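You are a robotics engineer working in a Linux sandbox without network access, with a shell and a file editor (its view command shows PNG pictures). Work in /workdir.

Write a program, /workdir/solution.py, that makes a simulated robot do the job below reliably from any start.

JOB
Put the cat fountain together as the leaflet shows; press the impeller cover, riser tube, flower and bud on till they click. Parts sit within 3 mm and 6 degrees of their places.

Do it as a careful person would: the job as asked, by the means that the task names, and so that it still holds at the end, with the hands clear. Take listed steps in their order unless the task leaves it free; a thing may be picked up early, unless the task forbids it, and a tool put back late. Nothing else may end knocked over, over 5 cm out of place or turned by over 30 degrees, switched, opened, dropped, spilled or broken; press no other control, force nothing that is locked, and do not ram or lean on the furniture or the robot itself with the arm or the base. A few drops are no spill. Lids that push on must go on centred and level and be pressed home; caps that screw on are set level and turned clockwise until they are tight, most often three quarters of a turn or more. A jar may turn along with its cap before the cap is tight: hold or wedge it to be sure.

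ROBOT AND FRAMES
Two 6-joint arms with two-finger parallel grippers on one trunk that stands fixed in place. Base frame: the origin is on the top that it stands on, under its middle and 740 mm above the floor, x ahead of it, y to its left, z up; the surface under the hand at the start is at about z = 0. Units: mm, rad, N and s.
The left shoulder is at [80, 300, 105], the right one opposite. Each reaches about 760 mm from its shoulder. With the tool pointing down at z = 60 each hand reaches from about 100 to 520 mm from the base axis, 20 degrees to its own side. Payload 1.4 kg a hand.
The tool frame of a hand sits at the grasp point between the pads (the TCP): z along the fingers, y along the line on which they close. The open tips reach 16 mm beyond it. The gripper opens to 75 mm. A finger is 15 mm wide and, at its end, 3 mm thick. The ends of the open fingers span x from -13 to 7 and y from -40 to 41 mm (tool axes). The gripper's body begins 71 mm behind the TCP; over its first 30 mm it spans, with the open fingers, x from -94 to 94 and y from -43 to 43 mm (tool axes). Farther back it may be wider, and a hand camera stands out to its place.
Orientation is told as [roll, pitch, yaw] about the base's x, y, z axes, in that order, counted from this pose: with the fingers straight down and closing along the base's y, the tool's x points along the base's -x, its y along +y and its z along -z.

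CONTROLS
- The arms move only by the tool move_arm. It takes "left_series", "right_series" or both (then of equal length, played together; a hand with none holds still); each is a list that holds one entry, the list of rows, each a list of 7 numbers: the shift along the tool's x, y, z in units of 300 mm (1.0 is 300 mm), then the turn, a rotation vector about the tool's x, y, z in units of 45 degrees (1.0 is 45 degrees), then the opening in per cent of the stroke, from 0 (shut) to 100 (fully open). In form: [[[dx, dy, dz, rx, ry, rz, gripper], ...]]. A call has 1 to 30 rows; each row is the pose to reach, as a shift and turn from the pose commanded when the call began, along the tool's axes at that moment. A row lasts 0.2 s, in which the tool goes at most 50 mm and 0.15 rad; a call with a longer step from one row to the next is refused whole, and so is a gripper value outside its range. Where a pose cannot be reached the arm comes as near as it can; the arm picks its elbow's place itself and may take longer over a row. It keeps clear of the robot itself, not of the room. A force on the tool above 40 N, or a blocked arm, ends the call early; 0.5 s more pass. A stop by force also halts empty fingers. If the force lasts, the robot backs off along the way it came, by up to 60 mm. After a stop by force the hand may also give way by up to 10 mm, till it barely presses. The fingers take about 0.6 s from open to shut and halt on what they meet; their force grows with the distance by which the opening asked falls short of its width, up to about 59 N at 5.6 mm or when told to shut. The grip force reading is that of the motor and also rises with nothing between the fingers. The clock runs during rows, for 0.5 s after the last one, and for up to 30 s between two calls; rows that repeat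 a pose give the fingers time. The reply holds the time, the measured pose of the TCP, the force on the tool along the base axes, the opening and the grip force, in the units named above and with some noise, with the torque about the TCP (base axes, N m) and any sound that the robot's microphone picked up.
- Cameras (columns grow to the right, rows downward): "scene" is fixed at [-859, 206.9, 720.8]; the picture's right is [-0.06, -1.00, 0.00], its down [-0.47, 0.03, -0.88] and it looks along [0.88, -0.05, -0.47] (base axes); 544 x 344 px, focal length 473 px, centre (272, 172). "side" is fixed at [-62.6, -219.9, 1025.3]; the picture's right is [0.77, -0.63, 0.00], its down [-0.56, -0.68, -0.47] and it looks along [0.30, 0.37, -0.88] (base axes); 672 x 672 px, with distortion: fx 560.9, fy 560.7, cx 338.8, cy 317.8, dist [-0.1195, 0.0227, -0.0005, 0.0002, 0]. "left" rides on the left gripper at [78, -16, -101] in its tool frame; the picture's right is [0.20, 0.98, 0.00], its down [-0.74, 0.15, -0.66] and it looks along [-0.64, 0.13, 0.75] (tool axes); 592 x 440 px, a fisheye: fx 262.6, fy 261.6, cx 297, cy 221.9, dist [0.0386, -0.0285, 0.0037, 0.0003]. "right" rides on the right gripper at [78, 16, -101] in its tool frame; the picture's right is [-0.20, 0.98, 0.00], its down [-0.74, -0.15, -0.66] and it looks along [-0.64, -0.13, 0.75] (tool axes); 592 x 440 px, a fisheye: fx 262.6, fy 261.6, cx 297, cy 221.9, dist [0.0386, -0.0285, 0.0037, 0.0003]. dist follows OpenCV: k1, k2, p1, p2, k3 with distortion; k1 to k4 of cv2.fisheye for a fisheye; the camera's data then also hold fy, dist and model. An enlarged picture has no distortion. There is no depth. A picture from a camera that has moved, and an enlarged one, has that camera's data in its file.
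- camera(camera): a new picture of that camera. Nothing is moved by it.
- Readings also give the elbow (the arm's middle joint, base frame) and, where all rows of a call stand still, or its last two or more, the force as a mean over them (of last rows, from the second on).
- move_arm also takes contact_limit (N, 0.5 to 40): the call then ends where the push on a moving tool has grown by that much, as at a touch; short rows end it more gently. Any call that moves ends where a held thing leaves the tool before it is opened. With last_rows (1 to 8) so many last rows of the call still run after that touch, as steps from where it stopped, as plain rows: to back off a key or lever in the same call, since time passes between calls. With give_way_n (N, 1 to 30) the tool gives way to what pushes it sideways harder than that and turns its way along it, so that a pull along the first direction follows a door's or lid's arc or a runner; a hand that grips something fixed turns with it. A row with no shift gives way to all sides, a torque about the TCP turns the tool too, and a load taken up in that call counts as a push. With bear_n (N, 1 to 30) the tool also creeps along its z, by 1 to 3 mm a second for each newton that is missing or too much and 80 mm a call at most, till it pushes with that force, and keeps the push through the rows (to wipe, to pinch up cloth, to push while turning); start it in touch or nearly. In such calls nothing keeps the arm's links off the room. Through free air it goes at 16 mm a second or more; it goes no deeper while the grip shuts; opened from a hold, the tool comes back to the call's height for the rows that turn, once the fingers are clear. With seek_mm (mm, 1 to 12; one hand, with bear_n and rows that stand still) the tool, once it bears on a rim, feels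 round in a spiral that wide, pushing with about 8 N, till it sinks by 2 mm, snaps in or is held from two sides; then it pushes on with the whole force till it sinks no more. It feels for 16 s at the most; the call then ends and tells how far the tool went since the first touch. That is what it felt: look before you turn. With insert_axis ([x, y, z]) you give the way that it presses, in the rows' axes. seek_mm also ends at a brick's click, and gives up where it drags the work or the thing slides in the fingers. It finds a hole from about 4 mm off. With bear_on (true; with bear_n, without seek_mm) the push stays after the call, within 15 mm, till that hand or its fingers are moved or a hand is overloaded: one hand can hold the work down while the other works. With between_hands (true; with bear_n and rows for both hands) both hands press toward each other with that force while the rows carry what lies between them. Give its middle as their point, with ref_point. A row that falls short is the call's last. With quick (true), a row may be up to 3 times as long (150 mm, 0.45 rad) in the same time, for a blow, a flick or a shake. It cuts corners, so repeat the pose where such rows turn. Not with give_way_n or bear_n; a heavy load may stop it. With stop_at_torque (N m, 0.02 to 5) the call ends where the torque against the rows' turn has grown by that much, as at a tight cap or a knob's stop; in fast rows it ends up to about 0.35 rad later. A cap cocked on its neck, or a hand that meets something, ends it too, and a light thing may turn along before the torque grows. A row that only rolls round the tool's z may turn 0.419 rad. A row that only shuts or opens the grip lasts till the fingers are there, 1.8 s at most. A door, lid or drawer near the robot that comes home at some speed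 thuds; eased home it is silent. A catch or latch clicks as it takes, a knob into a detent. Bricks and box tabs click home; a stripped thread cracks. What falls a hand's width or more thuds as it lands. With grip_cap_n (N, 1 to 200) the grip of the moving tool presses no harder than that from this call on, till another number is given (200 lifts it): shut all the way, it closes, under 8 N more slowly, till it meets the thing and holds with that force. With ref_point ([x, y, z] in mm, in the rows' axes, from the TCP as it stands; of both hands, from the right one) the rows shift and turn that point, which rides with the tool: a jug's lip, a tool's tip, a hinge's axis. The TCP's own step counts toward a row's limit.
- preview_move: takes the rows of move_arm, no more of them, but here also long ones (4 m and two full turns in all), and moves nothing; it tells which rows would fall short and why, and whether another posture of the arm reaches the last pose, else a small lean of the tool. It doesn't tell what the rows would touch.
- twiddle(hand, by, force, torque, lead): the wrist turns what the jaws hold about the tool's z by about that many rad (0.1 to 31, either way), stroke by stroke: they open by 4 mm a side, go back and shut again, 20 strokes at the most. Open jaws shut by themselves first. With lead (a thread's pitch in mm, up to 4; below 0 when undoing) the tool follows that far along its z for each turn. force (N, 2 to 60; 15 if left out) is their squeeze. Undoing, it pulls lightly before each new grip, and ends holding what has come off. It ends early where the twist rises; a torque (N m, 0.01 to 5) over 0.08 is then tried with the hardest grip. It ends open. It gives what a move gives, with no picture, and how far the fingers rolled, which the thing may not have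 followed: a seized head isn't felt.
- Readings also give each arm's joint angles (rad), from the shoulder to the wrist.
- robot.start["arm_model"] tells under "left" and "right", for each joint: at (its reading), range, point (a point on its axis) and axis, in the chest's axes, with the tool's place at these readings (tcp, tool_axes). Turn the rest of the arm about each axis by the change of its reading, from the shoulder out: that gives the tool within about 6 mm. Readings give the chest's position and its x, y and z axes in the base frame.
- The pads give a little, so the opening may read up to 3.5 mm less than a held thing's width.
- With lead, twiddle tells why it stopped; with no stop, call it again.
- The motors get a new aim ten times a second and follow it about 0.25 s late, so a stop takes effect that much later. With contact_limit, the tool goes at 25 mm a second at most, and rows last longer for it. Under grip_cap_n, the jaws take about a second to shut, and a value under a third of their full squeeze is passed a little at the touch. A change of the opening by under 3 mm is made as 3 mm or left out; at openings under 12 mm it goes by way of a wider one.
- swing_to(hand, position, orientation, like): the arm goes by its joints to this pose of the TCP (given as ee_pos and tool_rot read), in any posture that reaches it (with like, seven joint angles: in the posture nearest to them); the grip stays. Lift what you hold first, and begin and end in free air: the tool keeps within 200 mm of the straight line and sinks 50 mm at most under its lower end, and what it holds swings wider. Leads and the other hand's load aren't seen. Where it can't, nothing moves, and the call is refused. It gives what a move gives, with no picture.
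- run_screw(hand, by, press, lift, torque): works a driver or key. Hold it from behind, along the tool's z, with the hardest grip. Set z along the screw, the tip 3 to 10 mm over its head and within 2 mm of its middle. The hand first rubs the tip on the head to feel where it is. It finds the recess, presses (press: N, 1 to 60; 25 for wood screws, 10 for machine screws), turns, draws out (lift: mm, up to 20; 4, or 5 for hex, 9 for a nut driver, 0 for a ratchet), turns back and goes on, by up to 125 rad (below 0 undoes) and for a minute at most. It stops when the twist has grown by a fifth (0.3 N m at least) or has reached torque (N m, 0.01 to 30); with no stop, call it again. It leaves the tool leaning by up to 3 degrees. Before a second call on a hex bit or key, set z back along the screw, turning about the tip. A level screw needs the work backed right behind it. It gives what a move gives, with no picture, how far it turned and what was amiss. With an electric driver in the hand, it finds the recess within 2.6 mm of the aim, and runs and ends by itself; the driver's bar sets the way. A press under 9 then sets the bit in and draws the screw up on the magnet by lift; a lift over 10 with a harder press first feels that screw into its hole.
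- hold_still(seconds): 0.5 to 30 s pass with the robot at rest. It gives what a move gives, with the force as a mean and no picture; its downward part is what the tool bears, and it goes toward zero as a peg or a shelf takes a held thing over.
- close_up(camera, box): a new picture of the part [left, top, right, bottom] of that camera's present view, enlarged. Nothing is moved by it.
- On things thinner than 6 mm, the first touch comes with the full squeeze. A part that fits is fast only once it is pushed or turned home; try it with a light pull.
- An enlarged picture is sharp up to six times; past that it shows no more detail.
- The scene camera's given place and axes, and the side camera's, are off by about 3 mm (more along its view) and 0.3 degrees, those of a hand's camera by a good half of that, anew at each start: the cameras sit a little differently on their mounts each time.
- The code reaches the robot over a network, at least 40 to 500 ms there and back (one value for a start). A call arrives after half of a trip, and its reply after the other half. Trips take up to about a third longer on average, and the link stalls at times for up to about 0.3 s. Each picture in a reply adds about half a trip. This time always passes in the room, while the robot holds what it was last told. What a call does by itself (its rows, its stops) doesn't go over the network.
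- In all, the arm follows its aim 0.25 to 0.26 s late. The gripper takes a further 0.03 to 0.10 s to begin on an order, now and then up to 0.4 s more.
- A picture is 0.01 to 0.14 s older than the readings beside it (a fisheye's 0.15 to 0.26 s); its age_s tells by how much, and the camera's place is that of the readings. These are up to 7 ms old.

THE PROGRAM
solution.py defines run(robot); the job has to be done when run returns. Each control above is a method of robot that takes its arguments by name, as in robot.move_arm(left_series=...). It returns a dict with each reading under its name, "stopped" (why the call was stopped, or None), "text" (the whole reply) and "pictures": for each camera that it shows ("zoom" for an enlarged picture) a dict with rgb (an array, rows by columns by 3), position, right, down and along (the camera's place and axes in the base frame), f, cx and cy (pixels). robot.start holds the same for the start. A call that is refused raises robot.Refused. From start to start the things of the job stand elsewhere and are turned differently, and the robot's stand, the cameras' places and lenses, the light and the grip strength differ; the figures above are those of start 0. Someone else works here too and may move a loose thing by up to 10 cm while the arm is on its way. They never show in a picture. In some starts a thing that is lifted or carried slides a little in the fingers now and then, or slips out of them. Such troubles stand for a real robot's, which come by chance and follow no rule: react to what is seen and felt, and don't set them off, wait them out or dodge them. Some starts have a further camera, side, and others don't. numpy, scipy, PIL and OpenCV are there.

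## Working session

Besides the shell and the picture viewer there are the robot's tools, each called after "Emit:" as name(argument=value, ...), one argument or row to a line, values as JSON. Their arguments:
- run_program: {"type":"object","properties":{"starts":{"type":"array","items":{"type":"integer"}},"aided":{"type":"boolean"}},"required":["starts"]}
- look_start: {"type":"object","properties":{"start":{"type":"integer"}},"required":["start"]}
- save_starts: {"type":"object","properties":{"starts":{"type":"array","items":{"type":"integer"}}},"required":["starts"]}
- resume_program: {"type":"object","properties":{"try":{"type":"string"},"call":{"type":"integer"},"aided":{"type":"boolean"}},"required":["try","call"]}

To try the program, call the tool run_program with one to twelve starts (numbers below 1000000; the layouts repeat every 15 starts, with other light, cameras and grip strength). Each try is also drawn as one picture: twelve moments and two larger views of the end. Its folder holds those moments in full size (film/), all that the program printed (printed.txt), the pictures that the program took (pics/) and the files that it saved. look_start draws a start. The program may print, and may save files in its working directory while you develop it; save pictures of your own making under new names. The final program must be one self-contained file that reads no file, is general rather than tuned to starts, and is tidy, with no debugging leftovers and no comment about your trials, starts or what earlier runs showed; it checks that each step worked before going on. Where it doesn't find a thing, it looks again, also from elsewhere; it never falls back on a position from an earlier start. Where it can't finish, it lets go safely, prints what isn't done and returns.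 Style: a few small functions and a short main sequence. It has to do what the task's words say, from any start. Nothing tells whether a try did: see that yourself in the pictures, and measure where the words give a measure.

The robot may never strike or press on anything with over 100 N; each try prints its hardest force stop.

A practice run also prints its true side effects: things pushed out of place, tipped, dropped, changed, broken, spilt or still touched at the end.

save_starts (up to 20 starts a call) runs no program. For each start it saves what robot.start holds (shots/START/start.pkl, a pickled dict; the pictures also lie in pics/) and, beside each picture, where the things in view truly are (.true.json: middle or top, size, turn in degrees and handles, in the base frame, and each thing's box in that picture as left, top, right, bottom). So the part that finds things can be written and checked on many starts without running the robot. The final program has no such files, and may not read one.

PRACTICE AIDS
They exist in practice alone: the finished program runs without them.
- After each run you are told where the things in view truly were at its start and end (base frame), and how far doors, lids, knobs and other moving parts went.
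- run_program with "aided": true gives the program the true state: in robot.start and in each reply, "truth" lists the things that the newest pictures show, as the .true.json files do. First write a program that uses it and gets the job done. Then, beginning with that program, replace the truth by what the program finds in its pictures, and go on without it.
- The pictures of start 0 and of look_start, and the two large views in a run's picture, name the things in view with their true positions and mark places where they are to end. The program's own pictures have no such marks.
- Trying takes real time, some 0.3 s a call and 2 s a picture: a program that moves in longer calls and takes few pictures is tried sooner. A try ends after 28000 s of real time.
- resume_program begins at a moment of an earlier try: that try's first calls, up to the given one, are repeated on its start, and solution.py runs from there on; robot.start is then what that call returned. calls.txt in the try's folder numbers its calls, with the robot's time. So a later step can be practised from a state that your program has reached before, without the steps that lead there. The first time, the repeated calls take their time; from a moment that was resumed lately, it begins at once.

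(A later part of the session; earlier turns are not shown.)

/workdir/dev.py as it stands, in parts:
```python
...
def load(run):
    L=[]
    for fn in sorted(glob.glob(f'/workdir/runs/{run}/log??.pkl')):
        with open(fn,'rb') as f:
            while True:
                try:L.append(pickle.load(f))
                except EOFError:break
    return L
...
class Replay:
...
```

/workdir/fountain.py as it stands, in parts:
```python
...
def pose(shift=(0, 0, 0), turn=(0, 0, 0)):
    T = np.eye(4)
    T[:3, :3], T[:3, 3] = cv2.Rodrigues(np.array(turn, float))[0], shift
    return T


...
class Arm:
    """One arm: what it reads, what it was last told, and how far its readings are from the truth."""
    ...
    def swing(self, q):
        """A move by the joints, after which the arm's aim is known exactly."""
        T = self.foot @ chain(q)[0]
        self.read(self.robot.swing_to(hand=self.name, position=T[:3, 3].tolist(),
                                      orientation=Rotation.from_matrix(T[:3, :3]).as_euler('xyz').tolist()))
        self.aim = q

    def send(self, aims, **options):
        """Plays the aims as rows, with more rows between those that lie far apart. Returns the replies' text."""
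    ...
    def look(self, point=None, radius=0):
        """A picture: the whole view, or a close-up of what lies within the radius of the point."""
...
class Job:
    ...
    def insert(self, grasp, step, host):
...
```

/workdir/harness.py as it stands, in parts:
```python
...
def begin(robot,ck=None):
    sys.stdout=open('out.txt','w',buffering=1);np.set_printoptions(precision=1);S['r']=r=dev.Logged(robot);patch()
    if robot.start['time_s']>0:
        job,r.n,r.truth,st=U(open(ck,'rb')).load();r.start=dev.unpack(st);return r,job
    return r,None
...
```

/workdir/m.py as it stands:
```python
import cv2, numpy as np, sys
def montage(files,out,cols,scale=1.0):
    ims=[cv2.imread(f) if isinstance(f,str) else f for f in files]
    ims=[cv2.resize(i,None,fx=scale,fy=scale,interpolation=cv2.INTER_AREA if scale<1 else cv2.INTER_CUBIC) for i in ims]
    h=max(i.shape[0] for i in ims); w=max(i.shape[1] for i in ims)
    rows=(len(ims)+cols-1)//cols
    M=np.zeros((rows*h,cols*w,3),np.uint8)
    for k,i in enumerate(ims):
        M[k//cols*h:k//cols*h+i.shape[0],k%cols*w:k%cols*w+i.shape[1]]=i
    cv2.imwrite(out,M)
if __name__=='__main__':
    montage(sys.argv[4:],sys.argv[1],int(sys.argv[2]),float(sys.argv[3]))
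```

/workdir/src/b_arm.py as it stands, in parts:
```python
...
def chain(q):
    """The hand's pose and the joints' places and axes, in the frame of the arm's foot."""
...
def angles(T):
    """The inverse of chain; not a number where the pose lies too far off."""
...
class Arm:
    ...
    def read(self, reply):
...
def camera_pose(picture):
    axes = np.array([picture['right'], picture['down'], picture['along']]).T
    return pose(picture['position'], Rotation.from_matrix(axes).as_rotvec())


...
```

Emit:
run_program(
  starts=[35,41],
  aided=true,
)

```text
start 35: the program ran to its end; ended at 234 s after 106 calls; force stops 0; side effects: none; picture: runs/014_start35/film.png
truly, at the start (base frame, mm): fountain basin middle [214.0, 209.0, 48.0], turned -98.0 degrees; fountain pump middle [460.0, 369.0, 22.0], turned 25.0 degrees; pump impeller middle [382.0, 245.0, 14.0], turned 31.0 degrees; sponge sleeve middle [403.0, 685.0, 12.0], turned 78.0 degrees; filter deck middle [308.0, 443.0, 11.0], turned -97.0 degrees; carbon filter middle [408.0, -161.0, 8.0], turned -43.0 degrees; carbon filter middle [360.0, -275.0, 8.0], turned -1.0 degrees; drinking dish middle [164.0, -12.0, 13.0], turned -10.0 degrees; impeller cover middle [413.0, 297.0, 11.0], turned -152.0 degrees; riser tube middle [416.0, 3.0, 53.0], turned -75.0 degrees; flower spout middle [298.0, 592.0, 15.0], turned -20.0 degrees; flower bud middle [334.0, -159.0, 9.0], turned 126.0 degrees; leaflet middle [628.0, 274.0, 133.0], turned -93.0 degrees; drying stand middle [408.0, 34.0, 12.0], turned -75.0 degrees
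truly, at the end (base frame, mm): fountain basin middle [214.0, 209.0, 48.0], turned -98.0 degrees; fountain pump middle [218.0, 230.0, 30.0], turned -98.0 degrees; pump impeller middle [215.0, 242.0, 52.0], turned -92.0 degrees; filter deck middle [308.0, 443.0, 11.0], turned -97.0 degrees; carbon filter middle [408.0, -161.0, 8.0], turned -43.0 degrees; carbon filter middle [360.0, -275.0, 8.0], turned -1.0 degrees; drinking dish middle [164.0, -12.0, 13.0], turned -10.0 degrees; impeller cover middle [413.0, 297.0, 11.0], turned -152.0 degrees; riser tube middle [416.0, 3.0, 53.0], turned -75.0 degrees; flower spout middle [298.0, 592.0, 15.0], turned -20.0 degrees; flower bud middle [334.0, -159.0, 9.0], turned 126.0 degrees; drying stand middle [408.0, 34.0, 12.0], turned -75.0 degrees; leaflet middle [628.0, 274.0, 133.0], turned -93.0 degrees

start 41: the program ran to its end; ended at 262 s after 118 calls; force stops 0; side effects: cf pump is still touched; picture: runs/014_start41/film.png
truly, at the start (base frame, mm): fountain basin middle [272.0, 82.0, 48.0], turned 179.0 degrees; fountain pump middle [428.0, 240.0, 22.0], turned -107.0 degrees; pump impeller middle [487.0, -265.0, 14.0], turned -75.0 degrees; sponge sleeve middle [192.0, 523.0, 12.0], turned 99.0 degrees; filter deck middle [244.0, 308.0, 11.0], turned 28.0 degrees; carbon filter middle [487.0, 57.0, 8.0], turned 153.0 degrees; carbon filter middle [523.0, -128.0, 8.0], turned -50.0 degrees; drinking dish middle [259.0, -157.0, 13.0], turned -108.0 degrees; impeller cover middle [460.0, 367.0, 11.0], turned 124.0 degrees; riser tube middle [423.0, -133.0, 53.0], turned -91.0 degrees; flower spout middle [459.0, 490.0, 15.0], turned -113.0 degrees; flower bud middle [472.0,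 -334.0, 9.0], turned -21.0 degrees; drying stand middle [424.0, -101.0, 12.0], turned -91.0 degrees; leaflet middle [631.0, 330.0, 133.0], turned -97.0 degrees
truly, at the end (base frame, mm): fountain basin middle [272.0, 82.0, 48.0], turned 179.0 degrees; fountain pump middle [303.0, 73.0, 39.0], turned 180.0 degrees; pump impeller middle [315.0, 41.0, 22.0], turned -51.0 degrees; sponge sleeve middle [192.0, 523.0, 12.0], turned 99.0 degrees; filter deck middle [244.0, 308.0, 11.0], turned 28.0 degrees; carbon filter middle [487.0, 57.0, 8.0], turned 153.0 degrees; carbon filter middle [523.0, -128.0, 8.0], turned -50.0 degrees; drinking dish middle [259.0, -157.0, 13.0], turned -108.0 degrees; impeller cover middle [460.0, 367.0, 11.0], turned 124.0 degrees; riser tube middle [423.0, -133.0, 53.0], turned -91.0 degrees; flower spout middle [459.0, 490.0, 15.0], turned -113.0 degrees; flower bud middle [472.0, -334.0, 9.0], turned -21.0 degrees; drying stand middle [424.0, -101.0, 12.0], turned -91.0 degrees; leaflet middle [631.0, 330.0, 133.0], turned -97.0 degrees
```

```bash
cd /workdir; cat runs/014_start35/out.txt; grep -v '^left_\|^right_\|^chest' runs/014_start41/out.txt; python m.py v/a.png 7 .45 runs/014_start35/f*.jpg runs/014_start41/f*.jpg
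```

```text
47 == pump left 18 False
49   fit pump 0.69 moved [-0.9  2.1 -0.3  0.1  0.4  0.2] err [-1.5  1.6 -0.1] true [460.0, 369.0, 22.0] 0
52   fit pump 0.45 moved [ 0.3 -1.  -0.7 -0.   0.  -0.1] err [-0.8  0.8 -0.8] true [460.0, 369.0, 22.0] 0
60 gripped 41.9 [-0.   1.4  0.4]
62   fit pump 0.58 moved [-0.3  0.2  0.8  0.1  0.1  0. ] err [-0.3  0.   0.8] true [457.0, 370.0, 42.0] 2
62 held [ 0.1  0.2  0.8  0.1  0.1 -0. ]
65   fit pump 0.54 moved [-0.2 -0.   0.1  0.   0.2  0.2] err [ 0.1 -1.7  3.7] true [217.0, 235.0, 58.0] 1
65 held [-0.1 -0.   0.2  0.1  0.2  0.2]
66   fit basin 0.67 moved [ 2.9 -0.1  1.9 -0.3 -0.1  0.3] err [-0.2 -2.8  1.9] true [214.0, 209.0, 48.0] 0
72   fit basin 0.61 moved [-0.2 -0.1 -0.3 -0.   0.1 -0. ] err [-0.2 -2.7  1.6] true [214.0, 209.0, 48.0] 0
74 before [ 3.6 -0.1  9.9  0.   0.3 -0. ]
75 time_s: 162.6
left_ee_pos: [216.9, 225.2, 40.9]
left_tool_rot: [0.024, -0.429, -1.689]
left_ft_force: [-0.9, 3.0, 10.0]
left_mean force: [-2.24, 1.73, 9.72]
left_torque: [0.04, -0.05, -0.13]
left_opening: 41.9
left_grasp_force: 32.7
left_joint angles: [0.283, -0.428, 0.0, 2.484, 0.984, 1.152, -1.379]
left_elbow: [-26.0, 325.1, 345.1]
right_ee_pos: [220.3, -408.0, 230.9]
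right_tool_rot: [0.004, -0.406, -0.599]
right_ft_force: [3.7, 0.4, 4.1]
right_mean force: [3.61, 0.46, 3.97]
right_torque: [-0.08, -0.08, -0.1]
right_opening: 75.1
right_grasp_force: 0.1
right_joint angles: [-0.595, -0.4, 0.0, 1.712, 1.422, 1.569, 0.003]
right_elbow: [-9.1, -253.9, 348.1]
left joints allow a turn about the tool's z of: [0.524, -3.84]
the left tool went since the first touch: [0.2, -0.5, -0.9]
chest position: [0.0, 0.0, 104.9]
chest axes: [[1.0, 0.0, 0.0001], [0.0, 1.0, 0.0001], [-0.0001, -0.0001, 1.0]] 
after [ 0.9  2.   0.7 -0.7 -2.9  0.3]
80   fit pump 0.67 moved [ 0.7  0.3  1.2  0.  -0.  -0.1] err [-0.3 -2.6  3.1] true [217.0, 229.0, 30.0] 0
80 == impeller left 0 False
83   fit impeller 0.76 moved [ 1.8  0.8 -2.4  0.2 -0.1  0.6] err [ 1.1  1.6 -2.6] true [382.0, 245.0, 14.0] 0
86   fit impeller 0.51 moved [ 0.2 -0.8 -0.3  0.1  0.1 -0.1] err [ 1.8  1.  -2.9] true [382.0, 245.0, 14.0] 0
90 gripped 18.6 [ 1.2  0.3 -0. ]
92   fit impeller 0.71 moved [-0.   0.7  0.1  0.1 -0.   0.1] err [ 1.7  1.4 -1.5] true [382.0, 246.0, 39.0] 0
92 held [-0.   0.7  0.1  0.1 -0.   0.1]
95   fit impeller 0.65 moved [-0.4  0.  -0.2 -0.   1.3 -0.1] err [ 0.2 -5.4  0.3] true [217.0, 247.0, 85.0] 1
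95 held [ 0.4  0.  -0.2 -0.   1.3 -0.1]
96   fit pump 0.67 moved [ 0.1 -0.4  0.7 -0.1  0.1  0. ] err [-0.7 -2.7  3.7] true [217.0, 229.0, 30.0] 0
98   fit pump 0.52 moved [-0.6  0.1 -0.9 -0.2 -0.2  0.1] err [-0.4 -2.1  2.8] true [217.0, 229.0, 30.0] 0
100 before [ 1.   0.3 18.9  0.1 -0.1 -0.1]
101 time_s: 228.5
left_ee_pos: [214.6, 230.7, 73.9]
left_tool_rot: [0.061, -0.054, -1.668]
left_ft_force: [3.6, 0.2, 12.1]
left_mean force: [-0.53, -0.34, 10.38]
left_torque: [0.16, 0.06, -0.01]
left_opening: 18.6
left_grasp_force: 21.9
left_joint angles: [0.63, -0.394, 0.0, 2.337, 1.119, 1.555, -1.037]
left_elbow: [-6.0, 348.0, 349.0]
right_ee_pos: [220.2, -408.0, 230.8]
right_tool_rot: [0.004, -0.406, -0.599]
right_ft_force: [4.5, 0.8, 3.2]
right_mean force: [3.54, 0.4, 3.95]
right_torque: [-0.06, -0.04, -0.11]
right_opening: 75.1
right_grasp_force: 0.1
right_joint angles: [-0.595, -0.4, 0.0, 1.712, 1.424, 1.569, 0.003]
right_elbow: [-9.1, -253.9, 348.1]
left joints allow a turn about the tool's z of: [0.873, -3.491]
the left tool went since the first touch: [0.2, -0.2, -0.4]
chest position: [0.0, 0.0, 104.9]
chest axes: [[1.0, 0.0, 0.0001], [0.0, 1.0, 0.0001], [-0.0001, -0.0001, 1.0]] 
after [ 2.2  4.2 14.4  2.7  2.5  0.4]
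106   fit impeller 0.3 moved [  1.8  -0.7  -0.2  -0.1   0.  -39. ] err [ 2.8 -2.  -9.4] true [215.0, 242.0, 52.0] 37
47 == pump left 12 False
49   fit pump 0.72 moved [1.2 0.7 0.6 0.2 0.1 0.2] err [ 0.3 -1.4  0.8] true [428.0, 240.0, 22.0] 0
52   fit pump 0.63 moved [ 0.1  0.1  0.3  0.2 -0.   0.1] err [ 0.3 -1.5  1.1] true [428.0, 240.0, 22.0] 0
56 gripped 41.8 [-0.7  0.5  0.4]
58   fit pump 0.69 moved [-0.1 -0.2 -0.4  0.   0.   0.1] err [ 0.1 -0.8  0.3] true [425.0, 241.0, 44.0] 1
58 held [ 0.   0.2 -0.4 -0.  -0.   0.1]
61   fit pump 0.61 moved [-0.1 -0.1 -0.1 -0.1  0.1  0. ] err [ 0.9 -0.5 -0.1] true [292.0, 84.0, 61.0] 1
61 held [ 0.   0.  -0.1  0.1 -0.1  0. ]
62   fit basin 0.61 moved [-0.2 -0.1 -1.6  0.2  0.2 -0. ] err [-0.   0.2 -1.6] true [272.0, 82.0, 48.0] 0
69   fit basin 0.56 moved [-0.2  0.   0.   0.1  0.1 -0. ] err [ 0.1  0.3 -1.6] true [272.0, 82.0, 48.0] 0
71 before [ 1.8 -0.6 10.1  0.1  0.   0.1]
72 time_s: 167.2
left joints allow a turn about the tool's z of: [2.967, -1.396]
the left tool went since the first touch: [1.0, -0.3, 0.1]
after [-8.5  9.4  9.   2.5  2.3  0.9]
77   fit pump 0.14 moved [ 0.4 -4.1 -0.5  0.2 -0.2 -1.2] err [-9.1 13.  -9.8] true [302.0, 73.0, 38.0] 0
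77 == impeller right 12 False
80   fit impeller 0.74 moved [ 0.7  3.6 -1.9 -0.1  0.  -0.2] err [ 3.7  0.2 -2.1] true [487.0, -265.0, 14.0] 0
85   fit impeller 0.68 moved [-0.  -0.1  0.3 -0.1 -0.  -0. ] err [ 3.5  0.2 -1.9] true [487.0, -265.0, 14.0] 0
91 gripped 18.7 [ 0.6 -0.5  1.1]
93   fit impeller 0.67 moved [-0.3  0.7  0.1 -0.3  0.3  0. ] err [ 4.2  0.1 -1.1] true [485.0, -266.0, 36.0] 1
93 held [ 0.9  0.1 -0.1  0.3  0.3 -0. ]
96   fit impeller 0.62 moved [-0.   0.  -0.  -0.2  0.1  0. ] err [ 1.5  2.7 -1. ] true [305.0, 82.0, 71.0] 1
96 held [ 0.1 -0.  -0.   0.1  0.2  0. ]
97   fit pump 0.29 moved [-8.   3.8  1.  -0.2 -0.2  1.5] err [-1.1  8.8 -8.7] true [302.0, 73.0, 38.0] 0
105   fit pump 0.28 moved [ 0.1  1.3  1.  -0.3 -0.3  0.1] err [-1.1  7.4 -7.7] true [302.0, 73.0, 38.0] 0
112 before [ 6.  -1.  22.8 -0.4 -0.5  0.1]
113 time_s: 256.3
right joints allow a turn about the tool's z of: [2.793, -1.396]
the right tool went since the first touch: [0.5, 0.5, 0.0]
after [ 4.2  0.9 22.9  1.4 -0.9 -0.6]
118   fit impeller 0.26 moved [ 2.1  0.3 -0.2  0.  -0.  31.5] err [ 3.1 39.5 17.9] true [315.0, 41.0, 22.0] 180
```

View /workdir/v/a.png

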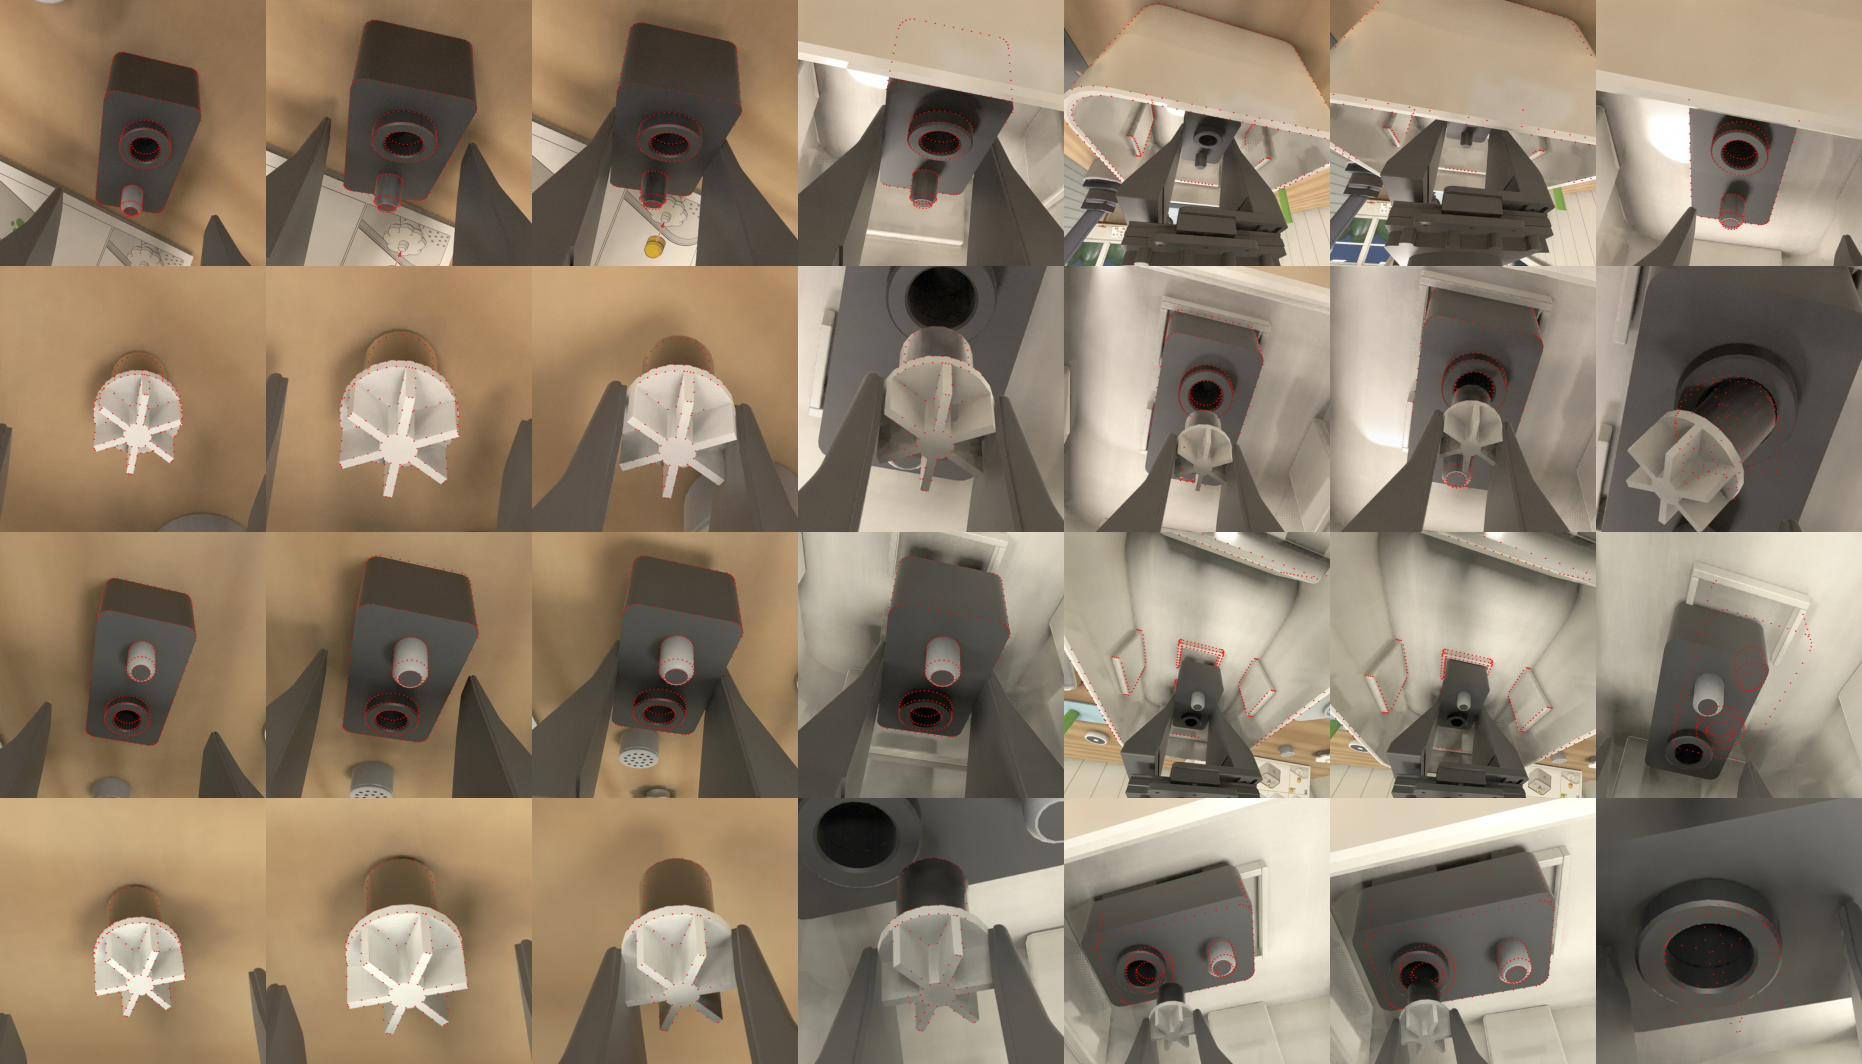

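```bash
cd /workdir && export OMP_NUM_THREADS=1 && cat > tj.py <<'E'
import sys,dev,numpy as np,fountain as F
def series(run):
    R=dev.Replay(run);st=R.start
    if not st['pictures'].get('left'):
        import pickle;st['pictures']=pickle.load(open('shots/0/start.pkl','rb'))['pictures']
    A={n:F.Arm(R,n) for n in('left','right')}
    for k,(n,kw,r) in enumerate(R.L):
        if k==0 or isinstance(r,str):continue
        tau=None;rows=0
        if n=='swing_to': a=A[kw['hand']];q0=a.q;a.aim=F.angles(F.inv(a.foot)@F.pose(kw['position'],F.Rotation.from_euler('xyz',kw['orientation']).as_rotvec()));a.read(r)
        elif n=='move_arm':
            a=A['left' if 'left_series' in kw else 'right'];q0=a.q;rows=len(kw[a.name+'_series'][0]);v=np.array(kw[a.name+'_series'][0][-1][:6])*[-300,300,-300,-np.pi/4,np.pi/4,-np.pi/4];a.aim=F.angles(F.chain(a.aim)[0]@F.pose(v[:3],v[3:]));a.read(r)
        elif n in('camera','close_up') and kw['camera'] in A:
            a=A[kw['camera']];q0=a.q;p=list(r['pictures'].values())[0];a.q=F.angles(F.inv(a.foot)@F.camera_pose(p)@F.inv(a.told_mount))
            if not abs(a.q-q0).max()<.1:a.q=q0
        else: continue
        if a.name+'_torque' in r:
            T,P,X=F.chain(a.q);f=np.array(r.get(a.name+'_mean force',r[a.name+'_ft_force']));tau=-(np.cross(X,T[:3,3]-P[:-1])@f/1000+X@r[a.name+'_torque'])
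        yield k,n,a,rows,a.q-q0,a.aim-a.q,tau,r
if __name__=='__main__':
    np.set_printoptions(precision=1)
    for k,n,a,rows,dq,e,tau,r in series(sys.argv[1]):
        if int(sys.argv[2])<=k<=int(sys.argv[3]):print(k,n[:5],rows,'dq',dq*1e3,*(('aim-q',(e*1e3).round(),'tau/K',(tau/[80,80,80,10,10,10]*1e3).round()) if tau is not None else ()))
E
python tj.py 014_start35 48 100; sed -n 90,102p runs/014_start35/calls.txt | cut -c1-100
```

```text
48 move_ 21 dq [-396.1  735.7  -88.9 -617.    40.1  245.4] aim-q [ -3.  17.  12. -12.   1.   4.] tau/K [ 0. 14. 12. 15.  3. -2.]
49 close 0 dq [-0.1 -0.4  0.2 -1.2 -0.3 -0.8]
50 move_ 3 dq [ -3.1   1.   39.2 -34.9   3.8   2.2] aim-q [ -5.  18.   5. -10.  12.  14.] tau/K [ 0. 12. 14. 43.  7.  5.]
51 move_ 6 dq [   0.9   37.3   63.6 -104.3   -3.4    7.2] aim-q [ -2.   7.  20. -11.  -7.   8.] tau/K [ 1. 12. 10. 13. -2.  7.]
52 close 0 dq [-0.2 -0.4  0.8 -1.3 -0.2 -0.7]
53 move_ 3 dq [ -0.3   1.    5.1 -10.    1.6   0.7] aim-q [ -7.   3.  25. -15.  14.   9.] tau/K [ 1. 11. 11. 26. 11.  3.]
54 move_ 3 dq [-0.8 -1.5 13.9 -4.9  0.6 -0.3] aim-q [ -6. -12.  13. -12.  -6.   3.] tau/K [ -6.   8.  27. 148. -20.  -1.]
55 move_ 3 dq [ 3.1  0.7 -3.2 -2.8 -7.6  0.4] aim-q [ -2.  13. -16.  12.  -7.   8.] tau/K [   1.  -14.  -35. -180.   -8.   11.]
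56 move_ 3 dq [-2.5 -1.   2.   0.8 10.3 -1.4] aim-q [-7.  1. 14. 12. 10.  3.] tau/K [-4. 15. 22. 97. -9.  1.]
57 move_ 3 dq [-0.9  0.5 -3.7  8.6 -3.2  1.4] aim-q [ -6.  14. -14.   5. -13.   9.] tau/K [  -4.  -21.  -42. -202.  -18.   18.]
58 move_ 3 dq [ 5.8 -0.   8.7 -8.1 -2.2 -2.6] aim-q [ -2.   9.   8. -10.  -6.   3.] tau/K [ 0. 13. 20. 84. -9. -6.]
59 move_ 3 dq [-5.9  0.2 -6.1  4.   4.7  2.5] aim-q [ -6.   9. -16.   7.  10.   9.] tau/K [  -4.  -18.  -34. -160.  -12.   16.]
60 move_ 2 dq [-0.1 -0.5  0.2  0.3  0.7  1.9] aim-q [ -6.   9. -16.   7.   9.   7.] tau/K [  -4.   -6.  -18. -104.   -5.   18.]
61 move_ 7 dq [  2.9  -3.7 -85.1 114.1  -2.8  -0.3] aim-q [  1. -38. -13.   6.   1.  -1.] tau/K [ -5. -24. -17. -10. -23.   4.]
62 close 0 dq [-1.2 -0.8  0.7  0.5  1.4 -0.8]
63 move_ 30 dq [ -428.4  -721.5   238.4   611.5  -270.1 -1342.4] aim-q [-12. -17.  17.   2. -15. -28.] tau/K [ -4.   4.  16.  92. -31.  12.]
64 move_ 13 dq [ -86.7 -124.8  493.4 -275.  -125.2 -255.3] aim-q [ -6.   8.  10.  -8. -12.  -4.] tau/K [ -5.   2.   5.  -8. -43.   2.]
65 close 0 dq [-0.9 -0.1  0.8  0.9  0.3 -0.1]
66 close 0 dq [0. 0. 0. 0. 0. 0.]
67 move_ 5 dq [-17.3  19.2  70.8 -87.9 -15.1  14.3] aim-q [ -2.   6.   2.  -2. -16.   2.] tau/K [ -5.   4.   7.  -7. -50.   4.]
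68 move_ 3 dq [ 5.  -8.2 -2.9  5.9  0.1 -3.6] aim-q [  8. -12. -23.  10. -17. -16.] tau/K [  1.  -9. -18. -21.  -1.  -9.]
69 move_ 3 dq [-4.   2.1  1.5 -1.6 -4.6 -0.6] aim-q [ -3.  11. -26.  12. -13. -17.] tau/K [ -1.  -7. -22. -85. -15. -19.]
70 move_ 3 dq [ 8.4  0.6 -7.8  8.7  4.6 -9.9] aim-q [  3.  -3. -20.   5.   9.  -7.] tau/K [  7. -11. -28. -82.  52. -23.]
71 move_ 3 dq [-2.1 -1.9 -1.3 -0.9 -6.3  3.2] aim-q [ -8. -11. -19. -13. -11.  12.] tau/K [  1.  -8. -13.  -3. -17.   4.]
72 close 0 dq [ 1.2  2.5 -1.   1.7 -0.  -2.1]
73 move_ 3 dq [ -7.5   0.1  10.8 -15.4   7.8  10. ] aim-q [ -5.  12.  10. -12.   9.   6.] tau/K [ -5.   4.   8.   5. -30.   6.]
74 move_ 3 dq [-1.9  1.6 -0.7 -3.3  0.6  1.7] aim-q [ 10.  11. -13.  -9. -16. -18.] tau/K [ -1.  -6. -16. -75. -13. -17.]
75 move_ 5 dq [ 60.6  29.9  26.6 -32.8 -55.7 -60.5] aim-q [-50. -19. -40.  24.  39.  43.] tau/K [  0.  17.  22. -45.   6.   4.]
76 close 0 dq [-1.6  1.7  0.6 -0.1  1.4  0.5]
77 move_ 2 dq [  2.8   4.9  12.5 -48.8  17.5  -0.5] aim-q [-52. -26. -53.  73.  20.  43.] tau/K [ -2.   6.   8. -16.  -5.   1.]
78 move_ 8 dq [   1.4  -37.2 -197.7  212.    17.2   -6.4] aim-q [-56. -24. -85.  68.  25.  51.] tau/K [ -2.  -7. -11.  10.  -9.  -4.]
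79 swing 0 dq [ 1.9  0.8  1.1  0.5 -2.6 -2.5] aim-q [-2. -1. -1. -1.  3.  2.] tau/K [-2. -2. -2. 10. -8. -1.]
80 close 0 dq [-2.1 -0.2  0.3  0.7  1.4  1.7]
81 move_ 30 dq [ 188.2  497.  -770.6  265.1  308.9 1702.4] aim-q [  4.  13. -14.   4.  15.  37.] tau/K [   8.   -5.  -27. -150.   23.   15.]
82 move_ 14 dq [  19.7  263.6  188.9 -356.1   29.   312.6] aim-q [ 3. 14.  1. -3.  3. 10.] tau/K [  4.   8.   2. -30.  20.   7.]
83 close 0 dq [ 0.4 -1.3  1.2 -1.2  0.   0.3]
84 move_ 3 dq [  8.   10.8  16.1 -31.4   4.2   1. ] aim-q [ 6. 18.  7. -7. 12. 15.] tau/K [  4.   8.   5. -15.  25.   2.]
85 move_ 5 dq [ -5.4  24.4  45.1 -62.7   0.2   7.6] aim-q [ -2.  14.  10. -11.  12.   9.] tau/K [ -1.  10.   7. -11.   9.  10.]
86 close 0 dq [-0.1 -0.3  0.8 -2.8 -0.3  0. ]
87 move_ 3 dq [  5.6   5.    4.5 -16.3   3.3   0.2] aim-q [ 4. 17. 13. -8.  9. 10.] tau/K [  4.   9.   5. -23.  32.   4.]
88 move_ 3 dq [-6.   2.2  1.9 -0.8 -3.6  2.2] aim-q [ -2.  16.  12.  11. -13.   7.] tau/K [ -2.   9.   5. -14. -14.   8.]
89 move_ 3 dq [ 4.1  1.6  0.8  1.4  4.6 -4.3] aim-q [  5.  15.  12.  10.   7. -12.] tau/K [  1.   7.   3. -17.  20.  -6.]
90 move_ 2 dq [ 1.8  1.4 -0.3 -0.4  0.6 -3.8] aim-q [ 3. 13. 12. 10.  7. -8.] tau/K [  2.  10.   7. -10.  22.  -9.]
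91 move_ 8 dq [  0.5 -19.4 -83.7 107.1  -3.   -0.3] aim-q [ -1. -26. -17.  14.  -1.  -1.] tau/K [  3. -13. -11.   3.   2.  -6.]
92 close 0 dq [-1.1 -1.6  2.   0.   0.9  1.5]
93 move_ 30 dq [ -397.8  -585.     86.8   415.4     0.3 -1308.4] aim-q [ -9. -17.  15.   6.  -7. -34.] tau/K [ -3.   2.  19. 120. -38.  15.]
94 move_ 14 dq [-130.9 -148.1  432.9 -210.3  -13.4 -388.7] aim-q [ -1.   3.   6.  -7.  -2. -13.] tau/K [ -3.   3.  15.  58. -37.   7.]
95 close 0 dq [-1.9  1.9 -0.8  2.1  0.8  0.7]
96 close 0 dq [0. 0. 0. 0. 0. 0.]
97 move_ 6 dq [ 19.6  13.1  70.8 -78.1 -23.6 -41.5] aim-q [  7.   8.  12.  -9.  -9. -10.] tau/K [  4.   4.   7.  -3.  31. -14.]
98 close 0 dq [-0.   0.1  2.6 -1.3  0.8  0. ]
99 move_ 3 dq [ 15.4  -9.2  11.3 -14.7  -5.7 -11.3] aim-q [  2. -10.   9.  -6.  -8.  -5.] tau/K [ 6.  5. 21. 93. 37.  2.]
100 move_ 3 dq [-7.3  4.9 -0.3  0.5  5.6  8.7] aim-q [ -1.  14. -19.  13.   9.   8.] tau/K [ -4.  -5. -20. -87. -14.  -4.]
90 190.3 s move_arm
91 192.7 s move_arm
92 193.0 s close_up
93 200.1 s move_arm
94 203.7 s move_arm
95 203.9 s close_up
96 204.4 s close_up
97 206.8 s move_arm
98 207.1 s close_up
99 208.8 s move_arm
100 210.3 s move_arm
101 228.5 s move_arm
102 228.7 s close_up
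```

```bash
cd /workdir && cp solution.py sol_dev.py && cat > solution.py <<'E'
import sys
sys.path.insert(0,'/workdir')
from fountain import *
import harness as H
def run(robot):
    robot,job=H.begin(robot)
    a=Arm(robot,'right');a.swing(a.q+[0,-.15,-.05,0,0,0]);q=np.array([-.3,-.1,.1,-.3,0,0]);a.send([q]*4)
    for k in range(2): a.look();a.send([q])
    for k in range(2): a.send([q]*5)
    a.look();a.look()
    for k in [*range(1,13),*range(11,-9,-1)]: a.send([q+.003*k*np.ones(6)])
    a.send([a.q]);q=a.aim
    for k in range(1,13): a.send([q+.003*k*np.eye(6)[1]])
    for k in range(6): a.send([q+.06*(k%2-.5)*np.ones(6)]*3);a.send([a.aim]*3)
E
```

```text
(no output)
```

Emit:
run_program(
  starts=[35],
)

```text
start 35: the program ran to its end; ended at 72 s after 67 calls; force stops 0; side effects: none; picture: runs/015_start35/film.png
truly, at the start (base frame, mm): fountain basin middle [214.0, 209.0, 48.0], turned -98.0 degrees; fountain pump middle [460.0, 369.0, 22.0], turned 25.0 degrees; pump impeller middle [382.0, 245.0, 14.0], turned 31.0 degrees; sponge sleeve middle [403.0, 685.0, 12.0], turned 78.0 degrees; filter deck middle [308.0, 443.0, 11.0], turned -97.0 degrees; carbon filter middle [408.0, -161.0, 8.0], turned -43.0 degrees; carbon filter middle [360.0, -275.0, 8.0], turned -1.0 degrees; drinking dish middle [164.0, -12.0, 13.0], turned -10.0 degrees; impeller cover middle [413.0, 297.0, 11.0], turned -152.0 degrees; riser tube middle [416.0, 3.0, 53.0], turned -75.0 degrees; flower spout middle [298.0, 592.0, 15.0], turned -20.0 degrees; flower bud middle [334.0, -159.0, 9.0], turned 126.0 degrees; leaflet middle [628.0, 274.0, 133.0], turned -93.0 degrees; drying stand middle [408.0, 34.0, 12.0], turned -75.0 degrees
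truly, at the end (base frame, mm): fountain basin middle [214.0, 209.0, 48.0], turned -98.0 degrees; fountain pump middle [460.0, 369.0, 22.0], turned 25.0 degrees; pump impeller middle [382.0, 245.0, 14.0], turned 31.0 degrees; sponge sleeve middle [403.0, 685.0, 12.0], turned 78.0 degrees; filter deck middle [308.0, 443.0, 11.0], turned -97.0 degrees; carbon filter middle [408.0, -161.0, 8.0], turned -43.0 degrees; carbon filter middle [360.0, -275.0, 8.0], turned -1.0 degrees; drinking dish middle [164.0, -12.0, 13.0], turned -10.0 degrees; impeller cover middle [413.0, 297.0, 11.0], turned -152.0 degrees; riser tube middle [416.0, 3.0, 53.0], turned -75.0 degrees; flower spout middle [298.0, 592.0, 15.0], turned -20.0 degrees; flower bud middle [334.0, -159.0, 9.0], turned 126.0 degrees; leaflet middle [628.0, 274.0, 133.0], turned -93.0 degrees; drying stand middle [408.0, 34.0, 12.0], turned -75.0 degrees
```

```bash
cd /workdir && export OMP_NUM_THREADS=1 && python tj.py 015_start35 1 100 | sed 's/tau.*//; s/move_//; s/  */ /g'
```

```text
1 swing 0 dq [ 0.3 -135.1 -42.4 -2.6 1.1 -0. ] aim-q [ -0. -15. -8. 3. -1. 0.] 
2 6 dq [-302.2 -392.6 439.7 -160. -10.4 1.6] aim-q [ -9. -10. 0. -2. -1. 14.] 
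3 camer 0 dq [-0.8 -0.4 -0.3 0.8 -0.5 1.6]
4 1 dq [ 0.8 0.4 0.3 -0.8 0.5 -1.6] aim-q [ -9. -10. 0. -2. -1. 14.] 
5 camer 0 dq [-0.8 -0.5 -0.2 0.8 -0.5 1.6]
6 1 dq [ 0.8 0.5 0.2 -0.8 0.5 -1.6] aim-q [ -9. -10. 0. -2. -1. 14.] 
7 5 dq [0. 0. 0. 0. 0. 0.] aim-q [ -9. -10. 0. -2. -1. 14.] 
8 5 dq [0. 0. 0. 0. 0. 0.] aim-q [ -9. -10. 0. -2. -1. 14.] 
9 camer 0 dq [-0.8 -0.5 -0.2 0.8 -0.5 1.6]
10 camer 0 dq [0. 0. 0. 0. 0. 0.]
11 1 dq [ 1.1 0.4 0.3 -0.8 1.5 2. ] aim-q [-6. -7. 3. 1. 1. 14.] 
12 1 dq [-0.3 -0.1 0.1 0. 1.7 2.2] aim-q [-3. -4. 6. 4. 3. 14.] 
13 1 dq [-0.3 -0.2 0.6 -0.3 1.1 7. ] aim-q [ 1. -1. 9. 7. 4. 10.] 
14 1 dq [ 3.8 1.5 -1.6 2.1 -1.7 1.1] aim-q [-0. 1. 13. 8. 9. 12.] 
15 1 dq [ 1.6 -0.8 6.3 -0.5 1.4 1.3] aim-q [ 1. 5. 10. 12. 11. 14.] 
16 1 dq [0.2 1.1 0.1 3.8 1. 3.7] aim-q [ 4. 6. 13. 11. 13. 13.] 
17 1 dq [ 0.9 -1.4 9.4 1.1 7.6 5.9] aim-q [ 6. 11. 6. 13. 8. 10.] 
18 1 dq [ 3.5 0.6 -0.7 2.1 2.4 1.5] aim-q [ 5. 13. 10. 14. 9. 12.] 
19 1 dq [2.9 4.1 0.5 3.4 0.2 1.1] aim-q [ 6. 12. 13. 13. 12. 14.] 
20 1 dq [6.1 2.3 1.1 3.7 2.6 2.8] aim-q [ 2. 13. 14. 12. 12. 14.] 
21 1 dq [-0.8 1.2 10.3 1.7 2.7 3.7] aim-q [ 6. 15. 7. 14. 12. 13.] 
22 1 dq [5.6 6. 2.1 2. 0.1 1.4] aim-q [ 4. 12. 8. 15. 15. 15.] 
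23 1 dq [-0.4 1.7 -2. 2.4 0.5 2.3] aim-q [ 1. 7. 7. 9. 12. 10.] 
24 1 dq [-1.6 -1.8 1.8 -2. -0. -0.4] aim-q [-0. 6. 2. 8. 9. 7.] 
25 1 dq [-1.2 0.1 -0.9 0.8 -0.2 -0.7] aim-q [-2. 3. 0. 5. 6. 5.] 
26 1 dq [-0.7 0.1 -0.1 -0. -2.1 -0.3] aim-q [-5. -0. -3. 2. 5. 2.] 
27 1 dq [-1.2 -0.2 0.5 -0.4 -0.2 -0.7] aim-q [-6. -3. -6. -1. 2. -0.] 
28 1 dq [-0.4 0.2 -0.6 0.4 0.1 0.4] aim-q [-9. -6. -9. -4. -1. -4.] 
29 1 dq [-0.9 0.7 -1.5 -0.2 -1.2 -0.5] aim-q [-11. -10. -10. -7. -3. -6.] 
30 1 dq [-3.2 -1.2 0.9 -0.7 0.8 -1.3] aim-q [-11. -12. -14. -9. -7. -8.] 
31 1 dq [-5.7 -0.5 -1.1 -0.5 -2.3 -1.3] aim-q [ -8. -14. -16. -12. -7. -9.] 
32 1 dq [-2.4 -1.3 -5.8 1. -2.5 -2.6] aim-q [ -9. -16. -13. -16. -8. -10.] 
33 1 dq [-2.6 -2.1 -0.9 -3. -1.5 -2.4] aim-q [ -9. -17. -15. -16. -9. -10.] 
34 1 dq [-3.5 -0.9 -3.3 -0.8 -2.3 -1.5] aim-q [ -9. -19. -15. -18. -10. -12.] 
35 1 dq [-6.4 -7.3 -4.9 -6.8 -1.9 -0.6] aim-q [ -5. -15. -13. -14. -11. -14.] 
36 1 dq [-2.3 -2.8 2.4 -3.7 -2. -3.6] aim-q [ -6. -15. -19. -14. -12. -14.] 
37 1 dq [-2.2 -1.1 -5.3 0.5 -2.2 -0.8] aim-q [ -7. -17. -16. -17. -13. -16.] 
38 1 dq [-1.1 -1.4 -4.5 -2.2 -5.6 -5.7] aim-q [ -9. -18. -15. -18. -10. -13.] 
39 1 dq [-5.2 -7. -2.7 -5.3 -4.7 -5.6] aim-q [ -7. -14. -15. -16. -9. -11.] 
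40 1 dq [-0.6 -0.1 -5.6 -1.3 -4.8 -2.3] aim-q [ -9. -17. -12. -17. -7. -11.] 
41 1 dq [-5.5 0.6 -7. -0.6 -2.5 -1.4] aim-q [ -6. -21. -8. -20. -7. -13.] 
42 1 dq [-2. 0.1 -3.9 -1.2 -1.3 -0.9] aim-q [ -7. -24. -8. -22. -9. -15.] 
43 1 dq [-1.1 1.1 -1.8 0.7 1.4 1.1] aim-q [ 1. -1. 2. -1. -1. -1.] 
44 1 dq [ 0.4 -0.1 0.1 0. -0.1 -0.3] aim-q [ 1. 2. 2. -1. -1. -1.] 
45 1 dq [ 0. -0.1 0.5 -0.4 0. 0. ] aim-q [ 1. 5. 1. -0. -1. -1.] 
46 1 dq [0. 0. 0. 0. 0. 0.] aim-q [ 1. 8. 1. -0. -1. -1.] 
47 1 dq [0. 0. 0. 0. 0. 0.] aim-q [ 1. 11. 1. -0. -1. -1.] 
48 1 dq [ 2.5 3.7 -0.8 0.2 -0.8 -2.4] aim-q [-2. 10. 2. -0. -0. 2.] 
49 1 dq [-1. 3.8 -1.5 1.7 0.3 0.9] aim-q [-1. 10. 4. -2. -1. 1.] 
50 1 dq [ 0. -0.1 0.5 -0.4 0. 0. ] aim-q [-1. 13. 3. -2. -1. 1.] 
51 1 dq [-0.6 2. 4. -2.9 0.2 0.6] aim-q [-0. 14. -1. 1. -1. 0.] 
52 1 dq [-0. 1.8 -1.4 1.7 0. 0. ] aim-q [-0. 15. 1. -0. -1. 0.] 
53 1 dq [-0. 6.1 -2.1 1. 0.1 0. ] aim-q [-0. 12. 3. -1. -1. 0.] 
54 1 dq [-0.4 0. 0.4 -0.4 0.1 0.3] aim-q [ 0. 15. 2. -1. -1. -0.] 
55 1 dq [-0.2 4.8 0.7 -0.5 1.1 0.2] aim-q [ 0. 13. 1. -1. -2. -0.] 
56 4 dq [-25.7 -43.7 -9. -16.7 -21.7 -13.2] aim-q [ -4. -9. -20. -14. -11. -17.] 
57 3 dq [-3.1 0.3 -0.2 -0.1 2.4 1. ] aim-q [ -1. -10. -19. -14. -13. -18.] 
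58 4 dq [45.9 39.3 35.8 27.4 40.6 34.2] aim-q [13. 11. 5. 19. 6. 8.] 
59 3 dq [ 0.2 -0.5 0.4 0.1 0.5 1.7] aim-q [13. 12. 4. 19. 6. 6.] 
60 4 dq [-45.2 -43.2 -22.7 -37.6 -45. -35.8] aim-q [ -2. -5. -33. -4. -9. -18.] 
61 3 dq [-0.5 -0.2 0.2 0. 0.2 0.5] aim-q [ -1. -5. -33. -4. -9. -19.] 
62 4 dq [50.2 39.6 28.3 41.5 43.9 32. ] aim-q [ 9. 15. -1. 15. 7. 9.] 
63 3 dq [ 0.1 -0.8 0.7 0.1 -0. -0.1] aim-q [ 9. 16. -2. 15. 7. 9.] 
64 4 dq [-49.4 -34.6 -38.9 -33.9 -36.2 -35.5] aim-q [ -2. -9. -23. -11. -17. -15.] 
65 3 dq [0. 0. 0. 0. 0. 0.] aim-q [ -2. -9. -23. -11. -17. -15.] 
66 4 dq [48.5 34.8 38.7 30. 38.5 36.4] aim-q [ 9. 16. -2. 19. 5. 8.] 
67 3 dq [ 0.6 1.3 -1.3 2. -0.2 -0.6] aim-q [ 9. 15. -0. 17. 5. 9.] 
```

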